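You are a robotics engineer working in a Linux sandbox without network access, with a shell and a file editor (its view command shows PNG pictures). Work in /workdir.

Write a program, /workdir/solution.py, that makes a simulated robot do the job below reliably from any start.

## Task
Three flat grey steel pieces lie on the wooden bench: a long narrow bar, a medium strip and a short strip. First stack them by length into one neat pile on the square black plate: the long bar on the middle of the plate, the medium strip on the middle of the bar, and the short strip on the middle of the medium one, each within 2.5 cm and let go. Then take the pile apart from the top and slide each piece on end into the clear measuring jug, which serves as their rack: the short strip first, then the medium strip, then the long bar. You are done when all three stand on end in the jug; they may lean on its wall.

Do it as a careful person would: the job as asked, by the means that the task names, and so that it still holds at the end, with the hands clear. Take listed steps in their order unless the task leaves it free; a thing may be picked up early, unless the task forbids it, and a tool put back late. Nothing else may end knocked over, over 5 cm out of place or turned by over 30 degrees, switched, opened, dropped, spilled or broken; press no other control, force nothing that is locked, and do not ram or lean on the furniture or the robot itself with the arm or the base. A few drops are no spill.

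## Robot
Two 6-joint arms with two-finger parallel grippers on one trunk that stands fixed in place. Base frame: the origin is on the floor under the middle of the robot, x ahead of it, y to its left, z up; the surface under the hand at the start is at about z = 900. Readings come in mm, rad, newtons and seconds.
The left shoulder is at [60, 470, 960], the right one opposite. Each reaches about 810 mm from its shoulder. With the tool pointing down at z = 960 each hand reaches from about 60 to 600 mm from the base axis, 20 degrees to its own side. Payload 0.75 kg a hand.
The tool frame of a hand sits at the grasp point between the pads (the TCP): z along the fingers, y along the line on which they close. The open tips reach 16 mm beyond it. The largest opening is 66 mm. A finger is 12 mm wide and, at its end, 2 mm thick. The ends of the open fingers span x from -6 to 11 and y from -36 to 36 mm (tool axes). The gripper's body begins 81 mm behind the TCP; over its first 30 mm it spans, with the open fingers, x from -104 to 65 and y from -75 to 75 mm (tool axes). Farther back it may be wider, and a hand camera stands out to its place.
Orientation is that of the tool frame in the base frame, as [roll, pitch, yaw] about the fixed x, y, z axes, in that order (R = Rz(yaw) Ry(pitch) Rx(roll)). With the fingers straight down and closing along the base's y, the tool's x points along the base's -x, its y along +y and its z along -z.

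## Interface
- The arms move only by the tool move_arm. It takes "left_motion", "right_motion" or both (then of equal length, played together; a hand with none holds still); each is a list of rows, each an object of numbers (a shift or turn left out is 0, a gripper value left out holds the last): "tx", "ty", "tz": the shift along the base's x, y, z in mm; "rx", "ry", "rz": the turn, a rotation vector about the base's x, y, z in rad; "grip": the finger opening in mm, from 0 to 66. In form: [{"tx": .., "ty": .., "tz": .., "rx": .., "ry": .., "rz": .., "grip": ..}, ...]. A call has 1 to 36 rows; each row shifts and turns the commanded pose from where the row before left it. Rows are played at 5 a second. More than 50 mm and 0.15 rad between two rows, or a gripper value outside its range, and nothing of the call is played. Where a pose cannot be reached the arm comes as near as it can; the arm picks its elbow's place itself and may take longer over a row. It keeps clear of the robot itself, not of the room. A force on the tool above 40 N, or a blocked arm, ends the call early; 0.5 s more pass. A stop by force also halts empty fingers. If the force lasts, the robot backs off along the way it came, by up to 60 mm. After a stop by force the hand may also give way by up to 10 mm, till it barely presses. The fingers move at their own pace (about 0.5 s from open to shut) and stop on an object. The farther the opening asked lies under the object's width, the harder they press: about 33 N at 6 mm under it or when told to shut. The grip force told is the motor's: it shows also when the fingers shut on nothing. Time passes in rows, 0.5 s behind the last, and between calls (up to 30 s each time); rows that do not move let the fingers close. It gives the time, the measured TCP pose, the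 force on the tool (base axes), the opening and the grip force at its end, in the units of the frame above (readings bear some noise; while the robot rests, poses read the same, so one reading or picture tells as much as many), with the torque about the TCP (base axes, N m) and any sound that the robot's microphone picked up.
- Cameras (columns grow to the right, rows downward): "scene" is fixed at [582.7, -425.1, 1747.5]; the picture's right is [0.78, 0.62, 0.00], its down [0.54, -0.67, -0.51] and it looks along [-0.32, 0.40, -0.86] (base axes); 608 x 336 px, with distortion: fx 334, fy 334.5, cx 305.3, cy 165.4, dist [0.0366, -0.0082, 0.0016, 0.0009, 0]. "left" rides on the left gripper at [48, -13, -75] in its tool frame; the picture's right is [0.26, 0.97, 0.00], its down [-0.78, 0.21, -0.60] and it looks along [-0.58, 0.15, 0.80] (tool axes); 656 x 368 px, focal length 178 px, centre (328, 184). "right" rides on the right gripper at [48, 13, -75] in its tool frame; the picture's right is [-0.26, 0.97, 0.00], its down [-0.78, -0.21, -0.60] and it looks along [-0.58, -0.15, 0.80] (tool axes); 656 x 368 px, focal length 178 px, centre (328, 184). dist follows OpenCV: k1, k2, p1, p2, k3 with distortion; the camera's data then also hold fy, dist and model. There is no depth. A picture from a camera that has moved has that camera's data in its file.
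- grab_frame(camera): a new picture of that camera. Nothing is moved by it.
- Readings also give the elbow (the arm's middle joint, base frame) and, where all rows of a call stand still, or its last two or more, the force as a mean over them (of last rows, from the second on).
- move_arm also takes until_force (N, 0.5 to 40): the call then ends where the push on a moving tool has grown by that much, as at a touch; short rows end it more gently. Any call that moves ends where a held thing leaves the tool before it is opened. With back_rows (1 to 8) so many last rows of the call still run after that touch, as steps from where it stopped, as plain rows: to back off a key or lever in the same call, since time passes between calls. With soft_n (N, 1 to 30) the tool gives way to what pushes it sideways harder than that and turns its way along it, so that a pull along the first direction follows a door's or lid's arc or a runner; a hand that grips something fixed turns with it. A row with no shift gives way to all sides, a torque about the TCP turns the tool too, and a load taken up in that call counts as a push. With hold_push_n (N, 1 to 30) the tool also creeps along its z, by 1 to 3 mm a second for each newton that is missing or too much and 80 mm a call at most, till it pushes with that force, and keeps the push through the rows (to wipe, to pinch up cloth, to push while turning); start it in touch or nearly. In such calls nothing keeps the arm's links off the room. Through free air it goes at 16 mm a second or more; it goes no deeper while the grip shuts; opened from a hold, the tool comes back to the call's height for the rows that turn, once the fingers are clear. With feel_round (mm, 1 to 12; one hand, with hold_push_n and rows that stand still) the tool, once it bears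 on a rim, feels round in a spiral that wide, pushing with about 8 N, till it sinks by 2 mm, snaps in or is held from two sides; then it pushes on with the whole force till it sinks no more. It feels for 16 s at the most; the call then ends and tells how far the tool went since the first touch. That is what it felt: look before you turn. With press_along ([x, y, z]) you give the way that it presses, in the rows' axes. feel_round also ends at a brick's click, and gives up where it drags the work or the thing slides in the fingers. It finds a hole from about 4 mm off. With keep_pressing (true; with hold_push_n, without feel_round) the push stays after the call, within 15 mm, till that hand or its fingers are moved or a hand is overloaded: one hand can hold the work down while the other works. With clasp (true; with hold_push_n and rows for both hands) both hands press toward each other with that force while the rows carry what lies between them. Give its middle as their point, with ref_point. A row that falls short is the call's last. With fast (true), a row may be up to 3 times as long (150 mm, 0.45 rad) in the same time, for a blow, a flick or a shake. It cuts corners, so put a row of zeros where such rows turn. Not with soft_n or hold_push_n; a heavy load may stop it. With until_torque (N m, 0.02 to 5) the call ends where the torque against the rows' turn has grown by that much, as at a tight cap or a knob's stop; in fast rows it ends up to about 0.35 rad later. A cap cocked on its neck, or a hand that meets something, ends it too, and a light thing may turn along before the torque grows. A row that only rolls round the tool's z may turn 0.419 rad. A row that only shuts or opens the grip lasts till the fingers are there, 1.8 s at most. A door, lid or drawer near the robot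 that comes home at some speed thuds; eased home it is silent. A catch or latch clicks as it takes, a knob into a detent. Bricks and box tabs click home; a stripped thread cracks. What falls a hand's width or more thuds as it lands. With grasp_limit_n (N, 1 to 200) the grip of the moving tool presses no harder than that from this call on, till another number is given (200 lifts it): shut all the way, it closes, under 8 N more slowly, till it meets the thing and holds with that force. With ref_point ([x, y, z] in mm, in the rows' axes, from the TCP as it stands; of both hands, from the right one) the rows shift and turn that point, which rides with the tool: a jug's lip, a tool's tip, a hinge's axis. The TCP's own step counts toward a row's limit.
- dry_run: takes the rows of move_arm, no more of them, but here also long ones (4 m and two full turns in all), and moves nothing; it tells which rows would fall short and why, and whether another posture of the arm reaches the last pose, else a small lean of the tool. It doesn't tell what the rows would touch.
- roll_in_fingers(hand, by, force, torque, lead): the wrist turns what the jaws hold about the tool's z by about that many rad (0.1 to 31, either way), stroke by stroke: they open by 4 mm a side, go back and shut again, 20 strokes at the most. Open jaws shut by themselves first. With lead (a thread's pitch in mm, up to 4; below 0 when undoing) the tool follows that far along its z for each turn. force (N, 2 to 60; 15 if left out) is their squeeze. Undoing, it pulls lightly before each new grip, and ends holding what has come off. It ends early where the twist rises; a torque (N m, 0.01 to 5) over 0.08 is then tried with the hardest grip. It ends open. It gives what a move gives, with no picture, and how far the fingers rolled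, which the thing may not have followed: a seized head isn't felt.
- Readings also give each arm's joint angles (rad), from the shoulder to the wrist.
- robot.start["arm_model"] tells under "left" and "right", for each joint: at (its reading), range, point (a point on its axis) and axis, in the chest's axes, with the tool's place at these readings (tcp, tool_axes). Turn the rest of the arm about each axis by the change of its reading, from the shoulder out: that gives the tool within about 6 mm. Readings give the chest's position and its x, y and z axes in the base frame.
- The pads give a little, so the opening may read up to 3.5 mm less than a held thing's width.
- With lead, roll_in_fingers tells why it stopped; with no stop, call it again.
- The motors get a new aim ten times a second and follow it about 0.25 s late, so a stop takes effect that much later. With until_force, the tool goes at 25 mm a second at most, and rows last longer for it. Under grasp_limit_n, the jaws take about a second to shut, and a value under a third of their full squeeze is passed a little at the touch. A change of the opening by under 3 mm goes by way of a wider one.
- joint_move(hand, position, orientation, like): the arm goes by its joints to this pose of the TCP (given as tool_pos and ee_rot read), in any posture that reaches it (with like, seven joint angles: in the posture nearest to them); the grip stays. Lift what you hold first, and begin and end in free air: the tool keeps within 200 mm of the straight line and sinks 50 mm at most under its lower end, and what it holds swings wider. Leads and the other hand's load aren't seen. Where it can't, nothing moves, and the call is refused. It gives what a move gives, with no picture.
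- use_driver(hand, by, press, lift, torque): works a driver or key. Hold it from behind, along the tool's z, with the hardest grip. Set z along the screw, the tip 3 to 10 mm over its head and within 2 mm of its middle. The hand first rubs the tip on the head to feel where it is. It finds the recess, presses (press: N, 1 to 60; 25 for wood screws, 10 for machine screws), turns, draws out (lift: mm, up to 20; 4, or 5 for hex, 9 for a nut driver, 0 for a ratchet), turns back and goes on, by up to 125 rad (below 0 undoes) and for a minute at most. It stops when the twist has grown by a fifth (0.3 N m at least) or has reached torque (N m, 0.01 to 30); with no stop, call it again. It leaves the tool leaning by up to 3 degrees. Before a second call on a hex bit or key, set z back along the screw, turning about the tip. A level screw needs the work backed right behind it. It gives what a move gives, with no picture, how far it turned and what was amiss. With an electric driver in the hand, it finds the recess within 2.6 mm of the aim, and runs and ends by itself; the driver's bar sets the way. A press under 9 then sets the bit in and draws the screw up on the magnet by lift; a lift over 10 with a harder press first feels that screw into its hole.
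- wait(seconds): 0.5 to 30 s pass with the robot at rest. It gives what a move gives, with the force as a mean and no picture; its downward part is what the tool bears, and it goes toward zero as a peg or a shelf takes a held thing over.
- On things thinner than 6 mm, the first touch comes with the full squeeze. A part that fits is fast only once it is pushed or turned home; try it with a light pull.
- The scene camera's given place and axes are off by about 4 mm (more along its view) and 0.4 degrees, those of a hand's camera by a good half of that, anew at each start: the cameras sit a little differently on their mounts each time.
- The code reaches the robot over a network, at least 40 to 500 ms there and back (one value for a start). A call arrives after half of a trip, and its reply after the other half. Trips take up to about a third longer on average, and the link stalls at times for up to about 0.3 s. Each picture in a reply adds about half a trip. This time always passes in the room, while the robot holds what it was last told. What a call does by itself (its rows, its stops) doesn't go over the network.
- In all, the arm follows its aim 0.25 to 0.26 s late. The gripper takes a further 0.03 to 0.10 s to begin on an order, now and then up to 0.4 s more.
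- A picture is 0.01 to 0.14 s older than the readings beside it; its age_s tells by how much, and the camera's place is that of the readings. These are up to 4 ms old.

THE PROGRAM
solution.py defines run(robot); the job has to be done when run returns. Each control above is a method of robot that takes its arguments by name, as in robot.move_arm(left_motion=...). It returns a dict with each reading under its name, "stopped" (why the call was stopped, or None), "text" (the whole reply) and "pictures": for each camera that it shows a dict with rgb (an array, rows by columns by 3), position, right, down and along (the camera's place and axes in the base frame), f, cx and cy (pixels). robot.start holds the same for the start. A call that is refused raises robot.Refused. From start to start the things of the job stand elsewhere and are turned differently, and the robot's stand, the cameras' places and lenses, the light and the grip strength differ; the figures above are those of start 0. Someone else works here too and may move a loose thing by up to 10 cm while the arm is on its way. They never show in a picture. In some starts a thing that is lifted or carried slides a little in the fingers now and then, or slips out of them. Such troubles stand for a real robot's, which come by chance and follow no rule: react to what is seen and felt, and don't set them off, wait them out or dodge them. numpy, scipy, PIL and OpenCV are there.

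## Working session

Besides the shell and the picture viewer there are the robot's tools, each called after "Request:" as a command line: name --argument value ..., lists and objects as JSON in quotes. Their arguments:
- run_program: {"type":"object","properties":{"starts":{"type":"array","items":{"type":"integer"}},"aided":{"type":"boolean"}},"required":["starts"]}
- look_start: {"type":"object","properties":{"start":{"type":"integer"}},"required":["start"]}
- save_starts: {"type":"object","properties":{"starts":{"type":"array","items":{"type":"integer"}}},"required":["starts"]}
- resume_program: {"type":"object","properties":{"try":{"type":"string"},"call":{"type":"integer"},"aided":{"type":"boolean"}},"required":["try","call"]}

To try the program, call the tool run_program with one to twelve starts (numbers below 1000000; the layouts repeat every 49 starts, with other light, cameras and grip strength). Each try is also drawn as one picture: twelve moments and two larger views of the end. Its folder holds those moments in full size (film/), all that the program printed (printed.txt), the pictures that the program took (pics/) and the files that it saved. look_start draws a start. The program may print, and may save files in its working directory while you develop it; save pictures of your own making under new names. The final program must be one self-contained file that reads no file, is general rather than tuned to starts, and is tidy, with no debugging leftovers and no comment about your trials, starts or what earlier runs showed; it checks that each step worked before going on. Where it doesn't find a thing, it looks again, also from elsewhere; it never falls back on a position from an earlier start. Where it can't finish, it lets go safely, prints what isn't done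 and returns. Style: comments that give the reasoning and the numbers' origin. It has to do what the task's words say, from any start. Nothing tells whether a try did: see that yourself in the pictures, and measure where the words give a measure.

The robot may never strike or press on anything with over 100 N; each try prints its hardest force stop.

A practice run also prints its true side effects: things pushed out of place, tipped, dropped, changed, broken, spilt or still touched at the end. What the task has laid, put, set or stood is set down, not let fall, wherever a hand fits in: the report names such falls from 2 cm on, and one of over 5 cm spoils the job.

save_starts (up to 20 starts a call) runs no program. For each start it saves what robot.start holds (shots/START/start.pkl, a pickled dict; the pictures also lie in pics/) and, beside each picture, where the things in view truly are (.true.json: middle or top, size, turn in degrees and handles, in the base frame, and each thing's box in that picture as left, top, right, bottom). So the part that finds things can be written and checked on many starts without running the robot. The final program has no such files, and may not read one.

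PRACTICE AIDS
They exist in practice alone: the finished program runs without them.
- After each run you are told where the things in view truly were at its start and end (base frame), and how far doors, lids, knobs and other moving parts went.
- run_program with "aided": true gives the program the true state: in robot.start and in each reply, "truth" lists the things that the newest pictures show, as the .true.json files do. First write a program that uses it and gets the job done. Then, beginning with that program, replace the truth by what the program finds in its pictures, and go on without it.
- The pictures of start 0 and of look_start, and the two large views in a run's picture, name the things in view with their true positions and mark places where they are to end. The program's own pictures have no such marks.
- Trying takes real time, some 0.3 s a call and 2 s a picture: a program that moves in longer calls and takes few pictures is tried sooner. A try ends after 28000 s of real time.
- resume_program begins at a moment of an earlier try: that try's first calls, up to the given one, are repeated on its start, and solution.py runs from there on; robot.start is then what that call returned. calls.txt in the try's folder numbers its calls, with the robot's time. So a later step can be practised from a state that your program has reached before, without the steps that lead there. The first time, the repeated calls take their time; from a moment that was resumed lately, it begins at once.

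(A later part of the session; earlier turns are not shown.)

```bash
cd /workdir && cat src/p3.py
```

```text
# ---------------------------------------------------------------------------------- planning

# Costs are counted so that LIMIT is what cannot be done, and a second handling costs RELAY.
LIMIT, RELAY = 100.0, 40.0
TILTS = np.arange(-20, 46, 5) * DEG
HOVER = 45.0  # how far back along the fingers the hand stops for a last look
# On a pile the fingertips stay this far above a piece below that they could pinch as well.
SPARE = 2.5
# How far from its end a piece is pinched to let it swivel. More is safer against slipping, but the
# fingers then go deeper into the jug, and the weight has less leverage.
INSET = {SHORT: 20.0, MEDIUM: 28.0, BAR: 55.0}
PROPPED = 0.65  # the share of its weight that is on that pinch while the far end still rests
HANG = 15 * DEG  # how far short of the vertical the pads' friction leaves a piece that hangs
# Where a piece's foot goes, from the jug's axis away from the hand, and how it leans that way when it
# is let go: by twice the 4 degrees at which a strip topples. On the wet glass a foot skids once its piece
# leans by some 20 degrees, so it stands near the wall leant on, as near as the fingers have room for.
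# The strips lean on the far wall like books. The bar would push them over, so it gets the near wall.
STANCE = {SHORT: (19.0, 7.5 * DEG), MEDIUM: (20.0, 8.5 * DEG), BAR: (16.0, 8.5 * DEG)}
# The gripper's rail, the housing ahead of it, and the camera behind.
HAND_BODY = np.concatenate([block((-25, 25), (-75, 75), (-81, -115), (2, 7, 2)),
                            block((-104, -60), (-25, 25), (-81, -135), (2, 3, 2)),
                            block((42, 65), (-30, 30), (-68, -111), (2, 3, 2))])
CAMERA_EDGE = block((65, 65), (-30, 30), (-68, -68), (1, 3, 1))  # the body's lowest part under a tilt


def over(value, easy, limit):
    """A cost that is 0 up to `easy` and reaches LIMIT at `limit`."""
    return LIMIT * np.maximum((value - easy) / (limit - easy), 0) ** 2


def outside(*beyond):
    """The signed distance to a box, from how far a point lies beyond it in each direction."""
    return np.sqrt(sum(np.maximum(b, 0) ** 2 for b in beyond)) + np.minimum(np.maximum.reduce(beyond), 0)


def finger_points(opening):
    """Points along the fingers' outer edges."""
    z = np.arange(16, -66, -9.0)
    x0, x1, _, y = (np.interp(-z, -FINGER[:, 0], FINGER[:, k]) for k in range(1, 5))
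    return np.concatenate([np.stack([x, side * (opening / 2 + y), z], -1) for x in (x0, x1) for side in (-1, 1)])


def backed_off(T, distance):
    return shifted(T, -np.asarray(distance)[..., None] * T[..., :3, 2])


def pinch(place, height, flip, tilt, offset):
    """The pose that pinches a piece `offset` ahead of its middle with the fingertips at `height`."""
    yaw = place[..., 2] + flip
    T = hand_pose(place * [1, 1, 0] + heading(yaw) * np.asarray(offset)[..., None], yaw, tilt, Held.TIPS)
    return shifted(T, UP * (height - tip_height(T))[..., None])


class Planner:
    """Chooses grips, places and ways by what they cost in reach and in room around the jug."""

    def __init__(self, world, pictures):
        self.world = world
        self.lenses = {source: Picture(source, data) for source, data in pictures.items()}
        self.random = np.random.default_rng(0)
        self.bare = None  # where the bench is free, in squares of 10 mm
        self.vain_grips, self.past_drags = [], []  # poses from which a second try promises little

    # -- single poses

    def jug_distance(self, points, hollow=False):
        """How far points are from the jug; with `hollow`, points that belong inside it or over it."""
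        world = self.world
        top = max(JUG_RIM, world.jug_content)
        if JUG not in world.lying:  # not found yet: keep above its height
            return outside(points[..., 2] - top, 200 - points[..., 0])
        x, y, z = np.moveaxis(points - world.frame(JUG)[:3, 3], -1, 0)
        radius = np.hypot(x, y)
        wall = radius - jug_radius(np.minimum(z, JUG_RIM))
        if hollow:  # fingers that come to rest on the rim just end the way down a little early
            distance = outside(-wall - WALL, z - JUG_RIM)
            return np.maximum(distance, distance / 2)
        distance = outside(wall, z - top)
        aside = np.abs(wrap(BEARINGS[:, None] - BEARINGS[world.handle_bearings()])).min(1)
        index = np.round(np.arctan2(y, x) / BEARINGS[1]).astype(int)
        for half_turns, reach, low, high in ((0, HANDLE_REACH, 930, 1041), (1, SPOUT_REACH, 1025, JUG_RIM)):
            k = (index + half_turns * len(BEARINGS) // 2) % len(BEARINGS)
            out = radius * np.cos(aside)[k]
            distance = np.minimum(distance, outside(np.maximum(out - reach, RIM_RADIUS - out),
                                                    radius * np.sin(aside)[k] - 12, np.maximum(z - high, low - z)))
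        return distance

    def room(self, side, T, opening, held=None, hollow=False):
        """The least distance of the hand, its load and the arm from the jug."""
        arm = self.world.arms[side]
        points = finger_points(opening)
        if held:
            points = np.concatenate([points, carry(held.frame, body(held.name, (9, 2, 1)))])
        wrist, elbow = arm.wrist(T)[..., None, :], arm.elbow(arm.joints(T))[..., None, :]
        links = np.concatenate([wrist + np.linspace(0, 1, 9)[:, None] * (elbow - wrist),
                                wrist + np.array([[35.0], [70.0]]) * T[..., None, :3, 2],
                                elbow + np.array([[0.15], [0.3], [0.45]]) * (arm.shoulder - elbow)], -2)
        return np.minimum.reduce([self.jug_distance(carry(T, points), hollow).min(-1),
                                  self.jug_distance(carry(T, HAND_BODY)).min(-1),
                                  self.jug_distance(links).min(-1) - 38])  # the links' radius

    def strain(self, side, T):
        """The cost of coming near a joint's stop, a straight wrist or a straight elbow.

        With the elbow bent by under 45 degrees, friction alone reads as nearly the 40 N that stop a move.
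        """
        arm = self.world.arms[side]
        _, rise, elbow, roll, bend, spin = np.moveaxis(self.world.joints(side, T), -1, 0) / DEG
        to_wrist = arm.wrist(T) - arm.shoulder
        return (over(rise, 18, 10.5) + over(elbow, 52, 20) + over(elbow, 28, 21) + over(elbow, 135, 155)
                + over(length(to_wrist), arm.upper + arm.fore - 5, arm.upper + arm.fore + 15)
                + over(length(to_wrist[..., :2]), 150, 80) + over(bend, 28, 12) + over(bend, 114, 125)
                + over(np.abs(roll), 110, 160) + over(np.abs(spin), 120, 168))

    def overload(self, side, T, load):
        """The cost of a load that the shoulder can barely lift there, or only lower."""
        return 25 * np.maximum(self.world.arms[side].burden(T, load) - LIFTS + 0.5, 0)

    def cost(self, side, T, opening, held=None, hollow=False, room=28.0):
        cost = np.array(self.strain(side, T))
        near = cost < 4 * LIMIT  # the rest is out of the question anyway
        cost[near] += over(self.room(side, T[near], opening, held, hollow), room, -5 if hollow else 2)
        lowest = carry(T[near], CAMERA_EDGE)
        cost[near] += over((lowest[..., 2] - self.world.ground(lowest)).min(-1), 5, -5)
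        if held:  # the pads hold 0.09 N m or more, which is the bar's weight 18 mm off them
            cost += over(length((T[..., :3, :3] @ (held.frame[:3, 3] - Held.TIPS))[..., :2]), 14, 40)
            cost += self.overload(side, T, WEIGHT[held.name])
        return cost

    def hovering(self, side, T, opening, held=None):
        """The cost of poses that the hand comes to along its fingers."""
        return np.maximum(self.cost(side, T, opening, held), self.cost(side, backed_off(T, HOVER), opening, held))

    # -- grips and places

    def tip_level(self, name):
        """The height that the fingertips go down to beside a piece."""
        under = self.world.lying[name][0]
        return under if under < BENCH + 0.5 else under + SPARE

    def finger_room(self, name, T):
        """How much free space lies beside a piece where the fingers come down, on either side."""
        along, side, gap = grid([-14, 0, 12], [1, -1], np.arange(1, 25))
        yaw = yaw_and_tilt(T)[0]
        points = carry(pose(turn(2, yaw), carry(T, Held.TIPS[None])[..., 0, :]),
                       np.stack([along, side * (SIZE[name][1] / 2 + gap), 0 * gap], -1))
        points = points.reshape(yaw.shape + (3, 2, 24, 3))
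        edges = self.world.height_at(name, points[..., 1:2, :, :1, :]) - SIZE[name][2]
        return np.cumprod((self.world.ground(points, [name]) < edges + SPARE + 0.5).all(-3), -1).sum(-1)

    def flush(self, name, T):
        """Whether fingers that reach below a piece could also pinch another one under it."""
        edges = block((-8, 8), (-SIZE[name][1] / 2, SIZE[name][1] / 2), (0, 0))
        edges = carry(pose(turn(2, yaw_and_tilt(T)[0]), carry(T, Held.TIPS[None])[0]), edges)
        return (self.world.ground(edges, [name, PLATE], margin=5) > BENCH).any()

    def grips(self, side, name, places, height, offset):
        """The poses and costs of pinching a piece at `places`: by place, by side and by tilt."""
        T = pinch(np.asarray(places)[..., None, None, :], height, np.array([[0], [np.pi]]), TILTS, offset)
        cost = self.hovering(side, T, min(SIZE[name][1] + 16, OPEN))
        if offset:  # it is to be stood up from there
            share, tilt = grid([0.9, 0.3, -0.4], np.array([10, 35, 60]) * DEG)
            tops = self.arc(T[..., :1, :, :], SIZE[name][0] - INSET[name], share, tilt, np.ones(1))[..., 0, :, :]
            top = self.cost(side, tops, SIZE[name][1]) + 3 * self.overload(side, tops, WEIGHT[name]) + 8 * (0.9 - share)
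            cost = np.maximum(cost, top.min(-1, keepdims=True))
        cost += self.overload(side, T, WEIGHT[name] * (PROPPED if offset else 1))
        # Nearly upright fingers hold best, and the camera sees most.
        return T, cost + ((TILTS - 10 * DEG) / (8 * DEG)) ** 2

    def picks(self, side, name, offset):
        """Like grips, for a piece as it lies among its neighbours. If it leans on one, the hand leans with it."""
        place, frame = self.world.place(name), self.world.frame(name)
        T, cost = self.grips(side, name, place, self.tip_level(name), offset)
        T = frame @ np.linalg.inv(pose(turn(2, place[2]), frame[:3, 3])) @ T
        cost = np.maximum(cost, self.hovering(side, T, min(SIZE[name][1] + 16, OPEN)))
        cost += sum(RELAY * (length((T - vain)[..., :3, 3]) < 20) for vain in self.vain_grips)
        return T, cost + over(self.finger_room(name, T).min(-1), 17, 5)

    def end_offset(self, name):
        return INSET[name] - SIZE[name][0] / 2

    def crowding(self, name, places, but=()):
        """The cost of laying a piece at `places` for how near it comes to other things."""
        points = carry(pose(turn(2, places[..., 2]), places * [1, 1, 0] + UP * (BENCH + 35)), body(name, (12, 3, 1)))
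        cost = over(self.jug_distance(points).min(-1), 25, 3)
        for other in self.world.flat_things([name, *but]):
            cost = cost + over(self.world.gap(other, points).min(-1), 26, 5)
        return cost

    def pile_height(self, name):
        """The height of a piece's underside in the finished pile."""
        return BENCH + SIZE[PLATE][2] + sum(SIZE[n][2] for n in PIECES[:PIECES.index(name)])

    def map_bench(self, picture):
        """Note where the bench is free but for the job's flat things, by a scene picture."""
        points = np.stack(np.meshgrid(np.arange(80) * 10, np.arange(-60, 61) * 10, BENCH, indexing="ij"), -1)[:, :, 0]
        pixels = picture.pixels(self.world.camera(picture), points)
        wood = (picture.grey(sample(picture.rgb, pixels)) < 0.5) & (sample(picture.blind(None, [], 0), pixels) < 0.2)
        self.bare = wood | (self.world.ground(points, margin=14) > BENCH)

    def bare_share(self, points):
        """The share of the points (..., k, 3) that lie on free bench."""
        x, y = np.round(points[..., 0] / 10).astype(int), np.round(points[..., 1] / 10).astype(int) + 60
        return self.bare[np.clip(x, 0, 79), np.clip(y, 0, 120)].mean(-1)

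    def footprint(self, name, places, grown):
        return carry(pose(turn(2, places[..., 2]), places * [1, 1, 0]), body(name, (9, 3, 1), grown))

    def free_spots(self, name, near):
        """Places on bare wood, amid the things, where a piece can lie; the nearest first."""
        spots = np.stack(grid(np.arange(FRONT + 40, 621, 28), np.arange(-400, 441, 30), np.arange(6) * 30 * DEG), -1)
        spots = spots[(self.crowding(name, spots) < 1) & (self.bare_share(self.footprint(name, spots, 12.0)) > 0.93)]
        if not len(spots):
            raise Stuck(f"there is no room to lay the {name} down")
        return spots[np.argsort(length(spots[:, :2] - near[:2]))[:700]]

    def laying(self, side, held, spots):
        """How a piece in the hand is laid on the spots, either way round.

        Returns the poses that hold it flat there, those that stand it on its foot first, and the costs.
        """
        spots = spots[:, None] + np.array([[0], [np.pi]]) * UP
        if not held.hangs:
            flat = pinch(spots, BENCH, 0.0, held.swing + np.pi / 2, -held.ahead)
            return flat, None, self.hovering(side, flat, OPEN, held)
        flat = pinch(spots[..., None, :], BENCH, 0.0, TILTS, -held.ahead)
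        cost = self.hovering(side, flat, OPEN) + np.abs(TILTS - 15 * DEG) * 10
        flat = np.take_along_axis(flat, cost.argmin(-1)[..., None, None, None], -3)[..., 0, :, :]
        feet = spots * [1, 1, 0] + heading(spots[..., 2]) * SIZE[held.name][0] / 2 + UP * (BENCH + 2)
        upright = hand_pose(feet, spots[..., 2], held.swing + HANG, held.foot)
        standing = self.cost(side, shifted(upright, 30 * UP), SIZE[held.name][1], held)
        return flat, upright, cost.min(-1) + standing + over(feet[..., 0], FRONT + 35, FRONT + 20)

    def drags(self, name):
        """Ways to drag a piece: the points pressed on, their shifts, and the places reached."""
        place = self.world.place(name)
        # Pressed off its middle, a piece goes straight only along its length.
        kinds = [(0, eighth) for eighth in range(8)] + [(end, eighth) for end in (-0.3, 0.3) for eighth in (0, 4)]
        offset, eighth, distance = np.array([(*kind, distance) for kind in kinds for distance in (40, 80, 120)]).T
        shifts = heading(place[2] + eighth * np.pi / 4) * distance[:, None]
        return place * [1, 1, 0] + heading(place[2]) * SIZE[name][0] * offset[:, None], shifts, place + shifts

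    def dragging(self, side, name):
        """The first poses and the costs of the drags, with shut fingers: by drag, by yaw and by tilt."""
        world, place = self.world, self.world.place(name)
        points, shifts, ends = self.drags(name)
        yaws = world.arms[side].bearing(place) + np.arange(-3, 4)[:, None] * 30 * DEG
        tilts = np.arange(-20, 21, 10) * DEG  # flatter fingers slide over the steel
< truncated lines 251-275 >
...     swings = np.array([10, 30]) * DEG
        middles, ends, hanging = {}, {}, {}
        for side in self.world.arms:
            middles[side] = self.grips(side, name, places, BENCH, 0.0)[1].min(-2)
            ends[side] = self.grips(side, name, places, BENCH, end)[1].min((-2, -1))
            hanging[side] = np.array([self.laying(side, Held(name, s, -end, 0.0), spots)[2].min(-1) for s in swings])
        # A place may also serve as the start of further moves. A piece held by its middle keeps the
        # hand's tilt; one held by its end does not, but standing it up is as much trouble again.
        ahead = onward(places) + np.zeros(len(places))
        for side in 2 * list(self.world.arms):
            by_tilt = (middles[side] + ahead[:, None])[:count].min(0)
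            ahead = np.minimum.reduce([ahead, RELAY + (middles[side] + by_tilt).min(-1),
                                       2 * RELAY + ends[side] + (hanging[side] + ahead[:count]).min()])
        ahead, dragged = ahead[:count] + np.abs(wrap(spots[:, 2] - place[2], np.pi)) * 2, ahead[count:]
        choices, far = [], length((spots - place)[:, :2]) / 40
        for side in self.world.arms:
            by_tilt = (middles[side][:count] + (ahead + far)[:, None]).min(0)
            by_swing = (hanging[side] + ahead + far).min(-1)
            by_drag = self.dragging(side, name)[1].min((-2, -1)) + dragged
            swing = swings[by_swing.argmin()]
            choices += [((self.picks(side, name, 0.0)[1] + by_tilt).min(), side, "middle", by_tilt),
                        (self.picks(side, name, end)[1].min() + RELAY + by_swing.min(), side, "end", swing),
                        (by_drag.min() + RELAY, side, "drag", by_drag.argmin())]
        return *min(choices, key=lambda choice: choice[0]), spots, ahead

    def piling(self, side, name, place):
        """The cost of putting a piece on the pile, by the tilt of the hand."""
        return self.grips(side, name, place, self.pile_height(name), 0.0)[1].min(-2)

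    def pile_yaw(self):
        """The pile's direction that makes building it and taking it apart cheapest."""
        world = self.world
        places = np.stack(grid(*world.place(PLATE)[:2, None], np.arange(0, 180, 6) * DEG), -1)
        total = self.crowding(BAR, places, [PLATE])
        racking = {side: self.rack_yaw(side)[0] for side in world.arms}
        for name in PIECES:
            height = self.pile_height(name)
            pick = {side: self.picks(side, name, 0.0)[1].min(-2) for side in world.arms}
            put = {side: self.piling(side, name, places) for side in world.arms}
            any_put = np.minimum.reduce([cost.min(-1) for cost in put.values()])
            relayed = RELAY + min(min(cost.min() for cost in pick.values()), LIMIT) + any_put
            total += np.minimum.reduce([(pick[side] + put[side]).min(-1) for side in world.arms] + [relayed])
            for side in world.arms:
                end = self.grips(side, name, places, height + SPARE, self.end_offset(name))[1].min((-2, -1))
                racking[side] = racking[side] + np.minimum(end, RELAY + any_put)
        return places[np.argmin(total + np.minimum.reduce(list(racking.values()))), 2]

    # -- standing a piece up and into the jug

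    @staticmethod
    def arc(grip, reach, share, tilt, part=np.arange(1, 13) / 12):
        """Poses that raise a pinched end until the piece hangs, while the hand tilts to `tilt`.

        With `share` 1 the hand swings about the far end, `reach` away; with less, that end
        slides along. The last sixth of the way lifts it off.
        """
        yaw, first = yaw_and_tilt(grip[..., None, :, :])
        angle = np.minimum(part * 1.2, 1) * 65 * DEG
        height = reach * np.sin(angle) + np.maximum(part * 6 - 5, 0) * (reach * (1 - np.sin(65 * DEG)) + 22)
        ahead = np.asarray(share)[..., None] * reach * (1 - np.cos(angle))
        points = carry(grip, Held.TIPS[None]) + heading(yaw) * ahead[..., None] + UP * height[:, None]
        return hand_pose(points, yaw, first + (np.asarray(tilt)[..., None] - first) * part, Held.TIPS)

    def lift(self, side, name, grip, swing):
        """The best arc from a grip, which comes as near to the swing wanted as there is room for."""
        tilts = np.r_[np.linspace(yaw_and_tilt(grip)[1], swing + HANG, 4), np.array([10, 35, 60]) * DEG]
        share, tilt = grid([0.9, 0.6, 0.3, 0, -0.4], tilts)
        arcs = self.arc(grip, SIZE[name][0] - INSET[name], share, tilt)
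        overload = self.overload(side, arcs, WEIGHT[name] * np.where(np.arange(12) < 9, PROPPED, 1))
        cost = (self.cost(side, arcs, SIZE[name][1]).mean(-1) + 3 * overload[:, 2:].max(-1) + 8 * (0.9 - share)
                + np.maximum(6 * (swing + HANG - tilt), 60 * (tilt - swing - HANG)))
        return arcs[np.argmin(cost)]

    def retilt(self, side, T, held, tilt):
        """A pose near T, as high or higher, in which the hand can take on this tilt with its load."""
        *shift, turned = grid([-220, -130, -60, 0, 60], [-120, -60, 0, 60, 120], [0, 40, 90],
                              np.arange(-3, 4) * 20 * DEG)
        tips, shift = carry(T, Held.TIPS[None]), np.stack(shift, -1)
        poses = hand_pose(tips + shift @ turn(2, self.world.arms[side].bearing(tips[0])).T,
                          yaw_and_tilt(T)[0] + turned, tilt, Held.TIPS)
        cost = self.cost(side, poses, SIZE[held.name][1], held, room=40) + self.astray(poses, held)
        return poses[np.argmin(cost + length(shift) / 10 + np.abs(turned) * 10)]

    def in_jug(self, held, yaw, height, entry_lean, share=1.0):
        """Poses that have a hanging piece's foot at these heights on its way into the jug.

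        The foot enters just short of the axis, and on its way down goes this `share` of the way to its place.
        """
        foot, lean = STANCE[held.name]
        depth = np.clip(1 - (height - JUG_FLOOR) / (JUG_RIM + 25 - JUG_FLOOR), 0, 1)
        ahead = (foot + 10) * share * depth - 10
        points = self.world.frame(JUG)[:3, 3] + heading(yaw) * ahead[..., None] + UP * np.asarray(height)[..., None]
        return hand_pose(points, yaw, held.swing - entry_lean - (lean - entry_lean) * depth, held.foot)

    def slide_in(self, side, held, yaw):
        """The cost of sliding a hanging piece into the jug, and the lean at which it enters.

        Far from the shoulder the hand cannot get high enough over the jug, so the foot goes first.
        """
        entries = np.arange(0, -41, -10) * DEG
        T = self.in_jug(held, np.asarray(yaw)[..., None, None], np.linspace(JUG_FLOOR, JUG_RIM + 30, 5),
                        entries[:, None])
        cost = self.cost(side, T, SIZE[held.name][1] + 6, held, hollow=True, room=12).max(-1) - entries * 25
        return cost.min(-1), entries[np.argmin(cost, -1)]

    def best_swing(self, side, name, yaw):
        """The swing at which a piece goes into the jug best, and the cost of that."""
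        swings = np.arange(20, 70, 7) * DEG
        cost = np.array([self.slide_in(side, Held(name, swing, -self.end_offset(name), 0.0), yaw)[0] + swing * 20
                         for swing in swings])
        return cost.min(0), swings[np.argmin(cost, 0)]

    def rack_yaw(self, side):
        """The cost of racking all three with this arm, and the hand's heading for it."""
        yaws = self.world.arms[side].bearing(self.world.place(JUG)) + np.arange(-4, 5) * 12 * DEG
        cost = sum(self.best_swing(side, name, yaws)[0] for name in PIECES) + np.abs(np.arange(-4, 5))
        return cost.min(), yaws[np.argmin(cost)]

    # -- viewpoints and ways

    def floor_room(self, T, held):
        """How high the fingertips and their load are over the flat things."""
        load = [carry(held.frame, body(held.name, (3, 2, 1)))] if held else []
        points = carry(T, np.concatenate([FINGERTIP[2:4], *load]))
        return (points[..., 2] - self.world.ground(points, margin=45)).min(-1)

    @staticmethod
    def astray(T, held):
        """The cost of leaving the bench's middle, for the robot's mast or for the clutter at the back."""
        if not held:
            return over(length(T[..., :2, 3]), 240, 130)
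        points = carry(T @ held.frame, body(held.name, (3, 1, 1)))
        return over(points[..., 1, 0], 320, 120) + over(points[..., 0].max(-1), 660, 860)

    def home(self, side):
        """A pose out of the other arm's way, in which this arm hides little from the scene camera."""
        world, scene = self.world, self.lenses["scene"]
        points = np.array([[x, 560 if side == "left" else -560, 1180] for x in (300, 230, 380, 460)], float)
        poses = hand_pose(points, world.arms[side].bearing(points), (points[:, 0] - 210) / 8 * DEG)
        pixels = scene.pixels(scene.told, WORKTOP)
        return min(poses, key=lambda T: sample(scene.blind(scene.told, world.arm_shapes(side, T), 4), pixels).sum())

    def lookouts(self, name):
        """Arms and poses from which the hands' cameras search a thing's whereabouts, the most telling first."""
        world = self.world
        x0, x1, y0, y1 = world.whereabouts(name)
        places = [x0, y0, 0] + self.random.beta([2, 2, 1], [2, 2, 1], (400, 3)) * [x1 - x0, y1 - y0, np.pi]
        places = places[self.jug_distance(places * [1, 1, 0] + UP * (BENCH + 20)) > 0] if JUG in world.lying else places
        points = self.footprint(PLATE if name == JUG else name, places, 6.0)[:, ::2] + UP * BENCH
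        heights = [1130, 1210] if name == JUG else [1050, 1130, 1210]  # over a jug whose place is in doubt
        x, y, z, turned, tilt = grid(np.arange(200, 601, 80), np.arange(-540, 541, 90), heights,
                                     np.array([-35, 0, 35]) * DEG, np.array([-10, 10, 30]) * DEG)
        views, shown = [], []
        for side, arm in world.arms.items():
            lens, tips = self.lenses[side], np.stack([x, y, z], -1)
            blind = lens.blind(arm.mount, lens.foreground(), 8)
            poses = hand_pose(tips, arm.bearing(tips) + turned, tilt)
            for T in poses[self.cost(side, poses, OPEN, room=60) + self.astray(poses, None) < 10]:
                camera = T @ arm.mount
                rays = camera[:3, 3] - points
                # Near and steep enough for some 3 mm a pixel, and not behind the jug's water.
                clear = ((rays ** 2).sum(-1) < 620 * rays[..., 2]) & (sample(blind, lens.pixels(camera, points)) < 0.2)
                if name != JUG:
                    clear &= length((points + rays * 50 / rays[..., 2:] - world.place(JUG))[..., :2]) > RIM_RADIUS
                views.append((side, T))
                shown.append(clear.all(-1))
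        shown = np.array(shown)
        while shown.size and shown.sum(1).max() > 4:
            best = np.argmax(shown.sum(1))
            shown = shown[:, ~shown[best]]
            yield views[best]

    def viewpoint(self, side, point, held, opening, avoid=()):
        """A pose from which the hand's camera sees `point`, unlike the views in `avoid`."""
        arm = self.world.arms[side]
        # The fingers hide the picture's lower half, and a load its middle.
        distance, aside, turned, tilt = grid([230, 280, 340, 420], np.array([-35, 35] if held else [-30, 0, 30]) * DEG,
                                             np.arange(-2, 3) * 22 * DEG, np.arange(-10, 51, 10) * DEG)
        sight = np.stack([-0.17 * np.cos(aside), np.sin(aside), np.cos(aside)], -1)
        T = hand_pose(point, arm.bearing(point) + turned, tilt, arm.mount[:3, 3] + sight * distance[:, None])
        cost = self.cost(side, T, opening, held, room=60) + over(self.floor_room(T, held), 50, 15)
        cost += self.astray(T, held) + distance / 40 + (np.abs(aside) + np.abs(turned)) * 4 + (tilt / (20 * DEG)) ** 2
        for other in avoid:
            cost += 40 * np.exp(-(length(T[:, :3, 3] - other[:3, 3]) / 150) ** 2)
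        best = np.argmin(cost)
        return T[best] if cost[best] < LIMIT else None

    def route(self, side, start, goal, held, opening):
        """A smooth way from one pose to another, as closely spaced poses.

        It is a Bezier curve in radius, bearing and height about the shoulder, and in the hand's
        yaw and tilt. Its three inner points are found by trying ever smaller random changes.
        """
        arm = self.world.arms[side]

        def polar(T):
            yaw, tilt = yaw_and_tilt(T)
            bearing = arm.bearing(T[:3, 3])
            return np.array([length((T[:3, 3] - arm.shoulder)[:2]), bearing, T[2, 3], wrap(yaw - bearing), tilt])

        ends = np.array([polar(start), polar(goal)])

        def curve(inner, count):
            t = np.linspace(0, 1, count)[:, None]
            weights = np.array([1, 4, 6, 4, 1]) * t ** np.arange(5) * (1 - t) ** np.arange(4, -1, -1)
            radius, bearing, z, spin, tilt = np.moveaxis(weights[:, 1:4] @ inner + weights[:, ::4] @ ends, -1, 0)
            points = arm.shoulder * [1, 1, 0] + heading(bearing) * radius[..., None] + UP * z[..., None]
            return hand_pose(points, bearing + spin, tilt)

        def trouble(T):
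            return (self.cost(side, T, opening, held, room=60) + over(self.floor_room(T, held), 32, 2)
                    + self.astray(T, held))

        def price(inner):
            T = curve(inner, 24)
            steps, cost = strides(T), trouble(T)
            along = 1 + np.minimum(cost[..., 1:] + cost[..., :-1], 5000) / 12
            if not held:
                return (steps * along).sum(-1) + cost.max(-1)
            # A load is kept low, in case it slips, and is raised where the shoulder can do that.
            along = along + np.maximum(T[..., 1:, 2, 3] - max(ends[:, 2]), 0) / 200
            raising = np.maximum(np.diff(arm.joints(T)[..., 1]), 0) * self.overload(side, T, WEIGHT[held.name])[..., 1:]
            return (steps * along + 300 * raising).sum(-1) + cost.max(-1)

        straight = ends[0] + np.array([[0.25], [0.5], [0.75]]) * (ends[1] - ends[0])
        best = straight
        if trouble(curve(straight, 24)).max() > 3 and apart(start, goal) > 30:
            size = np.array([90, 0.12, 90, 0.25, 0.25])
            higher, nearer, tilted = grid([0, 60, 150, 250, 380], [0, -100, -220, 120], [0, 0.35])
            tried = straight + np.stack([nearer, 0 * higher, higher, 0 * higher, tilted], -1)[:, None]
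            for scale in (1, 0.8, 0.6, 0.45, 0.3, 0.2, 0.12):
                elite = tried[np.argsort(price(tried))[:4]]
                changes = self.random.normal(size=(80, 3, 5)) * (self.random.random((80, 3, 5)) < 0.5)
                tried = np.concatenate([elite, np.repeat(elite, 20, 0) + scale * size * changes])
            best = tried[np.argmin(price(tried))]
        way = curve(best, 401)
        cost = trouble(way[::5])
        if cost.max() > 1.3 * max(cost[0], cost[-1], LIMIT):
            raise Stuck(f"the {side} arm has no free way")
        return way
```

```bash
cd /workdir && sed -n 244,280p src/p3.py
```

```text
    def dragging(self, side, name):
        """The first poses and the costs of the drags, with shut fingers: by drag, by yaw and by tilt."""
        world, place = self.world, self.world.place(name)
        points, shifts, ends = self.drags(name)
        yaws = world.arms[side].bearing(place) + np.arange(-3, 4)[:, None] * 30 * DEG
        tilts = np.arange(-20, 21, 10) * DEG  # flatter fingers slide over the steel
        T = pinch(points[:, None, None], world.height_at(name, points)[:, None, None], yaws, tilts, 0.0)
        cost = np.maximum.reduce([self.hovering(side, shifted(T, part * shifts[:, None, None]), 0.0)
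                                  for part in (0, 0.5, 1)]) + ((tilts - 5 * DEG) / (10 * DEG)) ** 2
        cost += sum(RELAY * (apart(T, past) < 25) for past in self.past_drags)
        # On its way the piece must not come nearer to anything that it does not pass over.
        under = [other for other in world.flat_things([name]) if name in world.lying_on(other)]
        crowding = self.crowding(name, place + np.linspace(0, 1, 6)[:, None, None] * shifts, under)
        free = crowding.max(0) < max(crowding[0, 0] + 10, 50)
        free &= self.bare_share(self.footprint(name, ends, 0.0)) > 0.8
        # The floor beyond the edge can be as brown as the wood, so that is ruled out by itself.
        free &= (np.minimum(ends, points + shifts)[:, 0] > FRONT + 25) | (shifts[:, 0] > 0)
        beside = [other for other in under if other != PLATE]
        left_on = sum(np.mean(world.gap(other, self.footprint(name, ends, 12.0)) < 0, -1) for other in beside)
        return T, cost + np.where(free, crowding[-1] + 2 * LIMIT * left_on + length(shifts) / 10, np.inf)[:, None, None]

    def relay(self, name, onward):
        """The best first move of a piece toward a place from which it can go on at the cost `onward`.

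        It is carried by its middle, or hanging by its end, or dragged. Returns the cost in all, the arm,
        the kind of move, its detail, and the free spots with the cost of going on from each.
        """
        place, end = self.world.place(name), self.end_offset(name)
        spots = self.free_spots(name, place)
        count, places = len(spots), np.concatenate([spots, self.drags(name)[2]])
        swings = np.array([10, 30]) * DEG
        middles, ends, hanging = {}, {}, {}
        for side in self.world.arms:
            middles[side] = self.grips(side, name, places, BENCH, 0.0)[1].min(-2)
            ends[side] = self.grips(side, name, places, BENCH, end)[1].min((-2, -1))
            hanging[side] = np.array([self.laying(side, Held(name, s, -end, 0.0), spots)[2].min(-1) for s in swings])
```

```bash
cd /workdir && sed -n 1,400p src/p4.py
```

```text
# ------------------------------------------------------------------------------------ moving

FIRM = 200.0  # as a limit on the grip this means none
# Grips under which a piece swivels, yet which bear five times its weight.
LOOSE = {SHORT: 12.0, MEDIUM: 14.0, BAR: 15.0}


class Hand:
    """Moves one arm through true poses.

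    Rows shift the arm's aim, and a joint follows only once the aim leads it by enough to overcome
    its friction; on turning back that costs up to 25 mm at the hand. So the rows add that lead, and
    each call starts from the pose that was read, which makes up for what the last one has missed.
    """

    def __init__(self, robot, planner, side):
        self.robot, self.planner, self.world, self.side = robot, planner, planner.world, side
        self.arm, self.width = self.world.arms[side], robot.start[side + "_gripper_width"]
        self.asked_width = self.width
        self.aim = self.angles + self.slack(self.angles)[1]
        self.home = planner.home(side)

    @property
    def pose(self):
        return self.world.true_pose(self.side, self.world.readings[self.side])

    @property
    def held(self):
        return self.world.loads[self.side]

    @held.setter
    def held(self, held):
        self.world.loads[self.side] = held

    @property
    def angles(self):
        return self.arm.joints(self.world.readings[self.side])

    @property
    def excess(self):
        """By how much the load is more than the shoulder lifts, in N m."""
        return self.arm.burden(self.pose, WEIGHT[self.held.name] if self.held else 0.0) - LIFTS

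    def slack(self, angles):
        """The lead that sets each joint moving, and the sag; both as the joint readings show them.

        The shoulder's grow with the reach and the load. The leads are taken a sixth short, so as not to overshoot.
        """
        reach = length((self.arm.wrist(self.arm.tool(angles)) - self.arm.shoulder)[:2]) / 600
        return (np.array([3.1, 3.5 + (22 if self.held else 18) * reach, 8.0, 3.0, 4.2, 3.4]) / 1000,
                np.array([0, (49 if self.held else 34) * reach, 0, 0, 0, 0]) / 1000)

    def call(self, rows, driven=0.0, **options):
        """Play rows, and return why they were stopped, if they were.

        `driven` is 1 or -1 for each joint that the rows end by turning that way.
        """
        try:
            reply = self.robot.move_arm(**{self.side + "_motion": rows}, **options)
        except self.robot.Refused as refusal:
            raise Stuck(f"a move was refused: {refusal}")
        stopped = reply["stopped"]
        if stopped:  # give the fingers time to shut, if they have lost their load
            reply = self.robot.wait(seconds=1)
        self.world.readings = {side: arm.reading(reply) for side, arm in self.world.arms.items()}
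        self.width = reply[self.side + "_gripper_width"]
        band, sag = self.slack(self.angles)
        lead = self.aim - self.angles - sag
        # A shoulder that cannot lift keeps its aim, or each call would raise that further.
        overtaxed = (np.arange(6) == 1) & (lead > band) & (self.excess > 0.1)
        lead = np.select([overtaxed, driven != 0], [lead, driven * band], np.clip(lead, -band, band))
        self.aim = self.angles + sag + (-band if stopped else lead)
        if self.held and not self.holds(self.held.name):
            name = self.held.name
            self.world.lose(name, (self.pose @ self.held.frame)[:3, 3])
            self.held = None
            raise Stuck(f"the {name} has slipped out of the fingers")
        return stopped

    def holds(self, name):
        return -6 < self.width - SIZE[name][1] < 4  # the pads give by up to 3.5

    def grip(self, opening, force=FIRM):
        self.asked_width = float(min(opening, OPEN))
        for _ in range(3):
            if not self.call([{"grip": self.asked_width}], grasp_limit_n=force):
                return
        raise Stuck(f"the {self.side} hand's fingers keep being stopped")

    def advance(self, poses, **options):
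        """Go through as many of the poses as fit into a call. Returns their number, or 0 on a stop."""
        angles, rows, count = self.angles, [], 0
        lead = self.aim - angles - self.slack(angles)[1]
        for goal in self.world.joints(self.side, np.asarray(poses)):
            if goal[2] < min(16 * DEG, angles[2] - DEG):
                raise Stuck(f"the {self.side} arm does not reach so far")
            band, sag = self.slack(goal)
            # The lead swings over gradually, so that a joint that all but rests is not shaken.
            lead = np.clip(lead + 6 * (goal - angles), -band, band)
            start, angles, self.aim = self.aim, goal, goal + sag + lead
            twist = twist_between(self.arm.tool(start), self.arm.tool(self.aim))
            # A stretched arm turns its joints slowly, or their drag would read as a collision.
            pace = np.interp(goal[2] / DEG, [40, 55, 70], [0.022, 0.05, 0.2])
            parts = 1 + int(min(max(length(twist[:3]) / 45, length(twist[3:]) / 0.14,
                                    np.abs(self.aim - start)[:3].max() / pace), 11))
            rows += [dict(zip(("tx", "ty", "tz", "rx", "ry", "rz"), (twist / parts).tolist()))] * parts
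            count += 1
            if len(rows) > 24:
                break
        stopped = self.call(rows, np.trunc(lead / band), **options)
        return 0 if stopped or apart(self.pose, poses[count - 1]) > 50 else count

    def play(self, poses):
        """Go through the poses. Friction alone can stop a stretched arm, so it takes six stops to give up."""
        poses, stops = np.asarray(poses), 0
        while len(poses):
            count = self.advance(poses)
            if not count:
                stops, count = stops + 1, np.argmin(apart(poses, self.pose))
            if stops == 6:
                raise Stuck(f"the {self.side} arm is blocked")
            poses = poses[count:]

    def follow(self, way, stride):
        """Go along closely spaced poses, at most `stride` a row, and slower at the ends."""
        steps = strides(way)
        distance, rows = np.r_[0, np.cumsum(steps)], np.r_[0, np.cumsum(steps / stride)]
        part = np.linspace(0, 1, 2 + int(1.4 * rows[-1]))[1:]
        index = np.searchsorted(rows, rows[-1] * (part - 0.4 * np.sin(2 * np.pi * part) / (2 * np.pi)) - 1e-6)
        # The first and last 40 mm are calls of their own, since the tight spots lie there.
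        for chunk in np.split(way[index], np.searchsorted(distance[index], [40, max(distance[-1] - 40, 40)])):
            if len(chunk):
                self.play(chunk)

    def slide(self, shift, stride=12.0):
        """Go in a straight line."""
        way = shifted(self.pose, np.linspace(0, 1, 60)[:, None] * shift)
        self.follow(way, stride)
        self.settle(way[-1], 8.0)

    def settle(self, goal, tolerance=2.0):
        for _ in range(8):
            if apart(self.pose, goal) < tolerance:
                break
            self.play([goal])

    def travel(self, goal):
        way = self.planner.route(self.side, self.pose, goal, self.held, self.width)
        room = self.planner.room(self.side, way[1::4], self.width, self.held)
        self.follow(way, np.repeat(np.clip(room / 2.5, 10, 24 if self.held else 36), 4))
        self.settle(goal, 6.0)

    def back_off(self):
        """Draw back along the fingers. A load too far out is first slid in; 35 mm take off 1 N m."""
        if self.excess > 0:
            self.slide(5 * UP - heading(self.angles[0]) * (35 * self.excess + 4), 5.0)
        self.slide(-HOVER * self.pose[:3, 2])

    def park(self):
        if length((self.pose - self.home)[:3, 3]) > 60:
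            self.travel(self.home)

    def lower(self, way, probe, beyond, push=3.5):
        """Lower the tool's point `probe` until something bears it, or to `beyond` under its goal.

        `way` gives the pose for each height over the goal. The force reading is mostly friction,
        so a touch is told by the hand staying `push` mm behind its aim, which presses with 2 N a mm.
        Returns the height of the touch over the goal, or None.
        """
        def height(T):
            return carry(T, probe[None])[0, 2] - carry(way(0.0), probe[None])[0, 2]

        now, lost = height(self.pose), 0.0
        while now > 0.6 - beyond:
            step = min(2.5 if lost else np.clip(now - 6, 2.5, 10.0), now + beyond)
            stopped = not self.advance([way(now - step)])
            gone, now = now - height(self.pose), height(self.pose)
            lost = lost + step - gone if gone < 0.6 * step else 0.0
            # A touch that comes too early has to prove itself by more of a push.
            if step <= 2.5 and gone < 0.35 * step and lost > max(push, min(now, 11)):
                if not stopped:  # a stop has taken the push off already
                    self.call([{"tz": float(lost - 1)}])
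                return now
        return None

    def descend(self, goal, beyond):
        """Like lower, along the fingers to the pose `goal`, and straight down past it."""
        def way(height):
            return backed_off(goal, height / -goal[2, 2]) if height > 0 else shifted(goal, UP * height)

        return self.lower(way, Held.TIPS, beyond)

    def picture(self):
        data = self.robot.grab_frame(camera=self.side)["pictures"][self.side]
        return Picture(self.side, data, self.width, self.held)

    def look(self, wanted=()):
        """Learn from a picture, and return which of the wanted things it shows."""
        picture = self.picture()
        if self.held and self.held.hangs:
            self.gauge(picture)
        return self.world.study(picture, wanted)

    def gauge(self, picture):
        """See how the load hangs, and return whether it shows. If not, it is taken to hang as before."""
        gauged = self.world.gauge(picture, self.held)
        picture.held = self.held = gauged or self.held
        return gauged is not None


# ----------------------------------------------------------------------------------- the job

# The job is given up when a step takes so many handlings, or goes wrong so often running in the same way.
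HANDLINGS, REPEATS = 40, 6
UNDER = {BAR: PLATE, MEDIUM: BAR, SHORT: MEDIUM}
ENTRY = JUG_RIM + 30 - JUG_FLOOR  # the height over the jug's floor at which a piece waits


class Job:
    """The steps of the job. Each acts on what was last seen, and raises Stuck if that proves wrong."""

    def __init__(self, robot):
        self.robot = robot
        self.world = World({side: Arm(side, robot.start) for side in ("left", "right")})
        self.world.readings = {side: arm.reading(robot.start) for side, arm in self.world.arms.items()}
        self.planner = Planner(self.world, robot.start["pictures"])
        self.hands = {side: Hand(robot, self.planner, side) for side in self.world.arms}
        self.pile_was_built, self.racked = False, []
        self.racking = None  # the arm that fills the jug, and its heading
        self.at_jug = None  # the piece that was last taken there
        self.missed_at = np.zeros(3)
        self.handle_doubt = 8  # so many of the handle's 72 bearings may stay open

    def use(self, side):
        """The hand on that side, with the other one out of its way."""
        for hand in self.hands.values():
            if hand.side != side:
                hand.park()
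        return self.hands.get(side)

    # -- looking

    def overview(self, wanted):
        picture = Picture("scene", self.robot.grab_frame(camera="scene")["pictures"]["scene"])
        seen = self.world.study(picture, wanted)
        if self.planner.bare is None:
            self.planner.map_bench(picture)
        return seen

    def inspect(self, side, point, wanted, views):
        """Look at a point with a hand's camera, from elsewhere than the `views` had so far."""
        hand = self.hands[side]
        view = self.planner.viewpoint(side, np.array([*point[:2], BENCH + 20]), hand.held, hand.width, views)
        if view is None:
            return set()
        views.append(view)
        self.use(side).travel(view)
        return hand.look(wanted)

    def take_stock(self):
        """Find all things that are not in the jug: by the scene camera, else by those of the hands."""
        world, jug = self.world, self.world.place(JUG)
        self.use(None)
        world.doubt(PIECES)
        # What is known goes from the bottom up. Of the rest the shortest goes first, for it could
        # pass for a longer one where it ends against something dark.
        wanted = [name for name in dict.fromkeys([*world.lying, PLATE, SHORT, MEDIUM, BAR, JUG])
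                  if name not in self.racked]
        seen = self.overview(wanted)

        def missing():  # what lies under a piece that was seen needs no proof of its own
            return [name for name in wanted if name not in seen and name not in self.racked and not (
                name in world.flat_things() and seen.intersection(world.lying_on(name)))]

        def search(name):
            for side, view in self.planner.lookouts(name) if name in missing() else ():
                self.use(side).travel(view)
                seen.update(self.hands[side].look(missing()))
                if len(world.album) > 2:
                    seen.update(world.untangle(missing()))
                if name not in missing():
                    break

        for name in missing():
            if world.place(name).any():
                search(name)
        # A piece that was lost over the jug and does not lie beside it is in it.
        name = self.at_jug
        if name in missing() and length((world.place(name) - [jug, world.place(JUG)])[:, :2]).min() < RIM_RADIUS + 20:
            self.racked.append(name)
            world.jug_content = max(world.jug_content, JUG_FLOOR + SIZE[name][0])
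            world.lose(name)
        if self.pile_was_built and PLATE in missing():  # it has served its purpose
            wanted.remove(PLATE)
        for name in missing():
            world.lose(name)
        if missing():
            self.use(None)
            seen |= self.overview(missing())
        for name in missing():
            search(name)
        if missing():
            raise Stuck("not found: " + ", ".join(missing()))

    def survey(self):
        """Find the things, and let each hand see them, which shows how its arm errs."""
        self.take_stock()
        world = self.world
        for side in ("right", "left"):
            views, shoulder = [], world.arms[side].shoulder
            for name in sorted(world.flat_things(), key=lambda n: length((world.place(n) - shoulder)[:2])):
                if len(views) < 2:
                    self.inspect(side, world.place(name), [], views)
        self.study_jug()
        return True

    def study_jug(self):
        """Look at the jug from several sides, until it is clear where its handle points."""
        world, views, seen = self.world, [], set()
        near, far = sorted(self.hands, key=lambda s: length((world.place(JUG) - world.arms[s].shoulder)[:2]))
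        for side in (near, near, near, far, far):
            if world.handle_bearings().sum() <= self.handle_doubt:
                return
            seen |= self.inspect(side, world.place(JUG), [JUG], views)
            if len(views) > 1 and not seen:
                world.lose(JUG)
                raise Stuck("the jug does not stand where it seemed to")
        self.handle_doubt = world.handle_bearings().sum() + 4  # more looks would tell no more

    # -- picking up and setting down

    def approach(self, hand, plan, wanted):
        """Hover over the best of the poses from `plan` until a look no longer shifts it.

        Returns that pose, and which of the wanted things were seen.
        """
        goal, seen = None, set()
        for _ in range(5):
            poses, cost = plan()
            poses, cost = poses.reshape(-1, 4, 4), cost.ravel()
            change = 0 * cost if goal is None else apart(poses, goal)
            best = np.argmin(cost + np.minimum(change / 3, 15))
            if cost[best] > 1.5 * LIMIT:
                break
            if goal is not None and change[best] < 12:
                hand.settle(backed_off(poses[best], HOVER), 3.0)
                return poses[best], seen
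            goal = poses[best]
            hand.travel(backed_off(goal, HOVER))
            seen = hand.look(wanted)
            if wanted and not seen:
                seen = self.overview(wanted)
        raise Stuck(f"the {hand.side} hand cannot get to its place")

    def missed(self, name, how, *grips):
        """The error to raise when a piece is not as thought. It is looked for afresh, and the grips are shunned."""
        self.planner.vain_grips += grips
        self.at_jug, self.missed_at = None, self.world.place(name)
        self.world.lose(name, self.missed_at)
        return Stuck(f"the {name} {how}")

    def gone(self, name, seen):
        """Whether a piece has left its place. One that was found again where it was missed is just hard to see."""
        return name not in seen and length((self.world.place(name) - self.missed_at)[:2]) > 5

    def sound(self, hand, name, grip):
        """The height of a piece's underside at a grip.

        The pictures give heights to 3 mm, too roughly for a pile, so the fingers feel its top.
        """
        world, tips = self.world, carry(grip, Held.TIPS[None])[0]
        spot = world.firm_point(name, tips)
        top, underside = world.height_at(name, spot), world.height_at(name, tips) - SIZE[name][2]
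        goal = shifted(grip, [*(spot - tips)[:2], top - tip_height(grip)])
        if np.diff(self.planner.hovering(hand.side, np.array([grip, goal]), 6.0)) > RELAY:
            return underside  # that spot is too near the jug, or too far out
        hand.grip(6)
        touch = hand.descend(goal, 7.0)
        if touch is None or touch > 7:
            raise self.missed(name, "does not lie at the height thought", grip)
        world.feel(hand.side, top)
        underside += tip_height(hand.pose) - top
        hand.slide(-35 * grip[:3, 2])
        return underside

    def pick(self, side, name, offset, onward=0.0):
        """Pinch a piece `offset` ahead of its middle. `onward` is the cost of each tilt later on."""
        hand, world, planner = self.use(side), self.world, self.planner

        def plan():
            poses, cost = planner.picks(side, name, offset)
            return poses, cost + np.minimum(onward - np.min(onward), LIMIT)

        grip, seen = self.approach(hand, plan, [name])
        if self.gone(name, seen):
            raise self.missed(name, "does not lie as it did")
        if world.lying_on(name):
            raise Stuck(f"something has come to lie on the {name}")
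```

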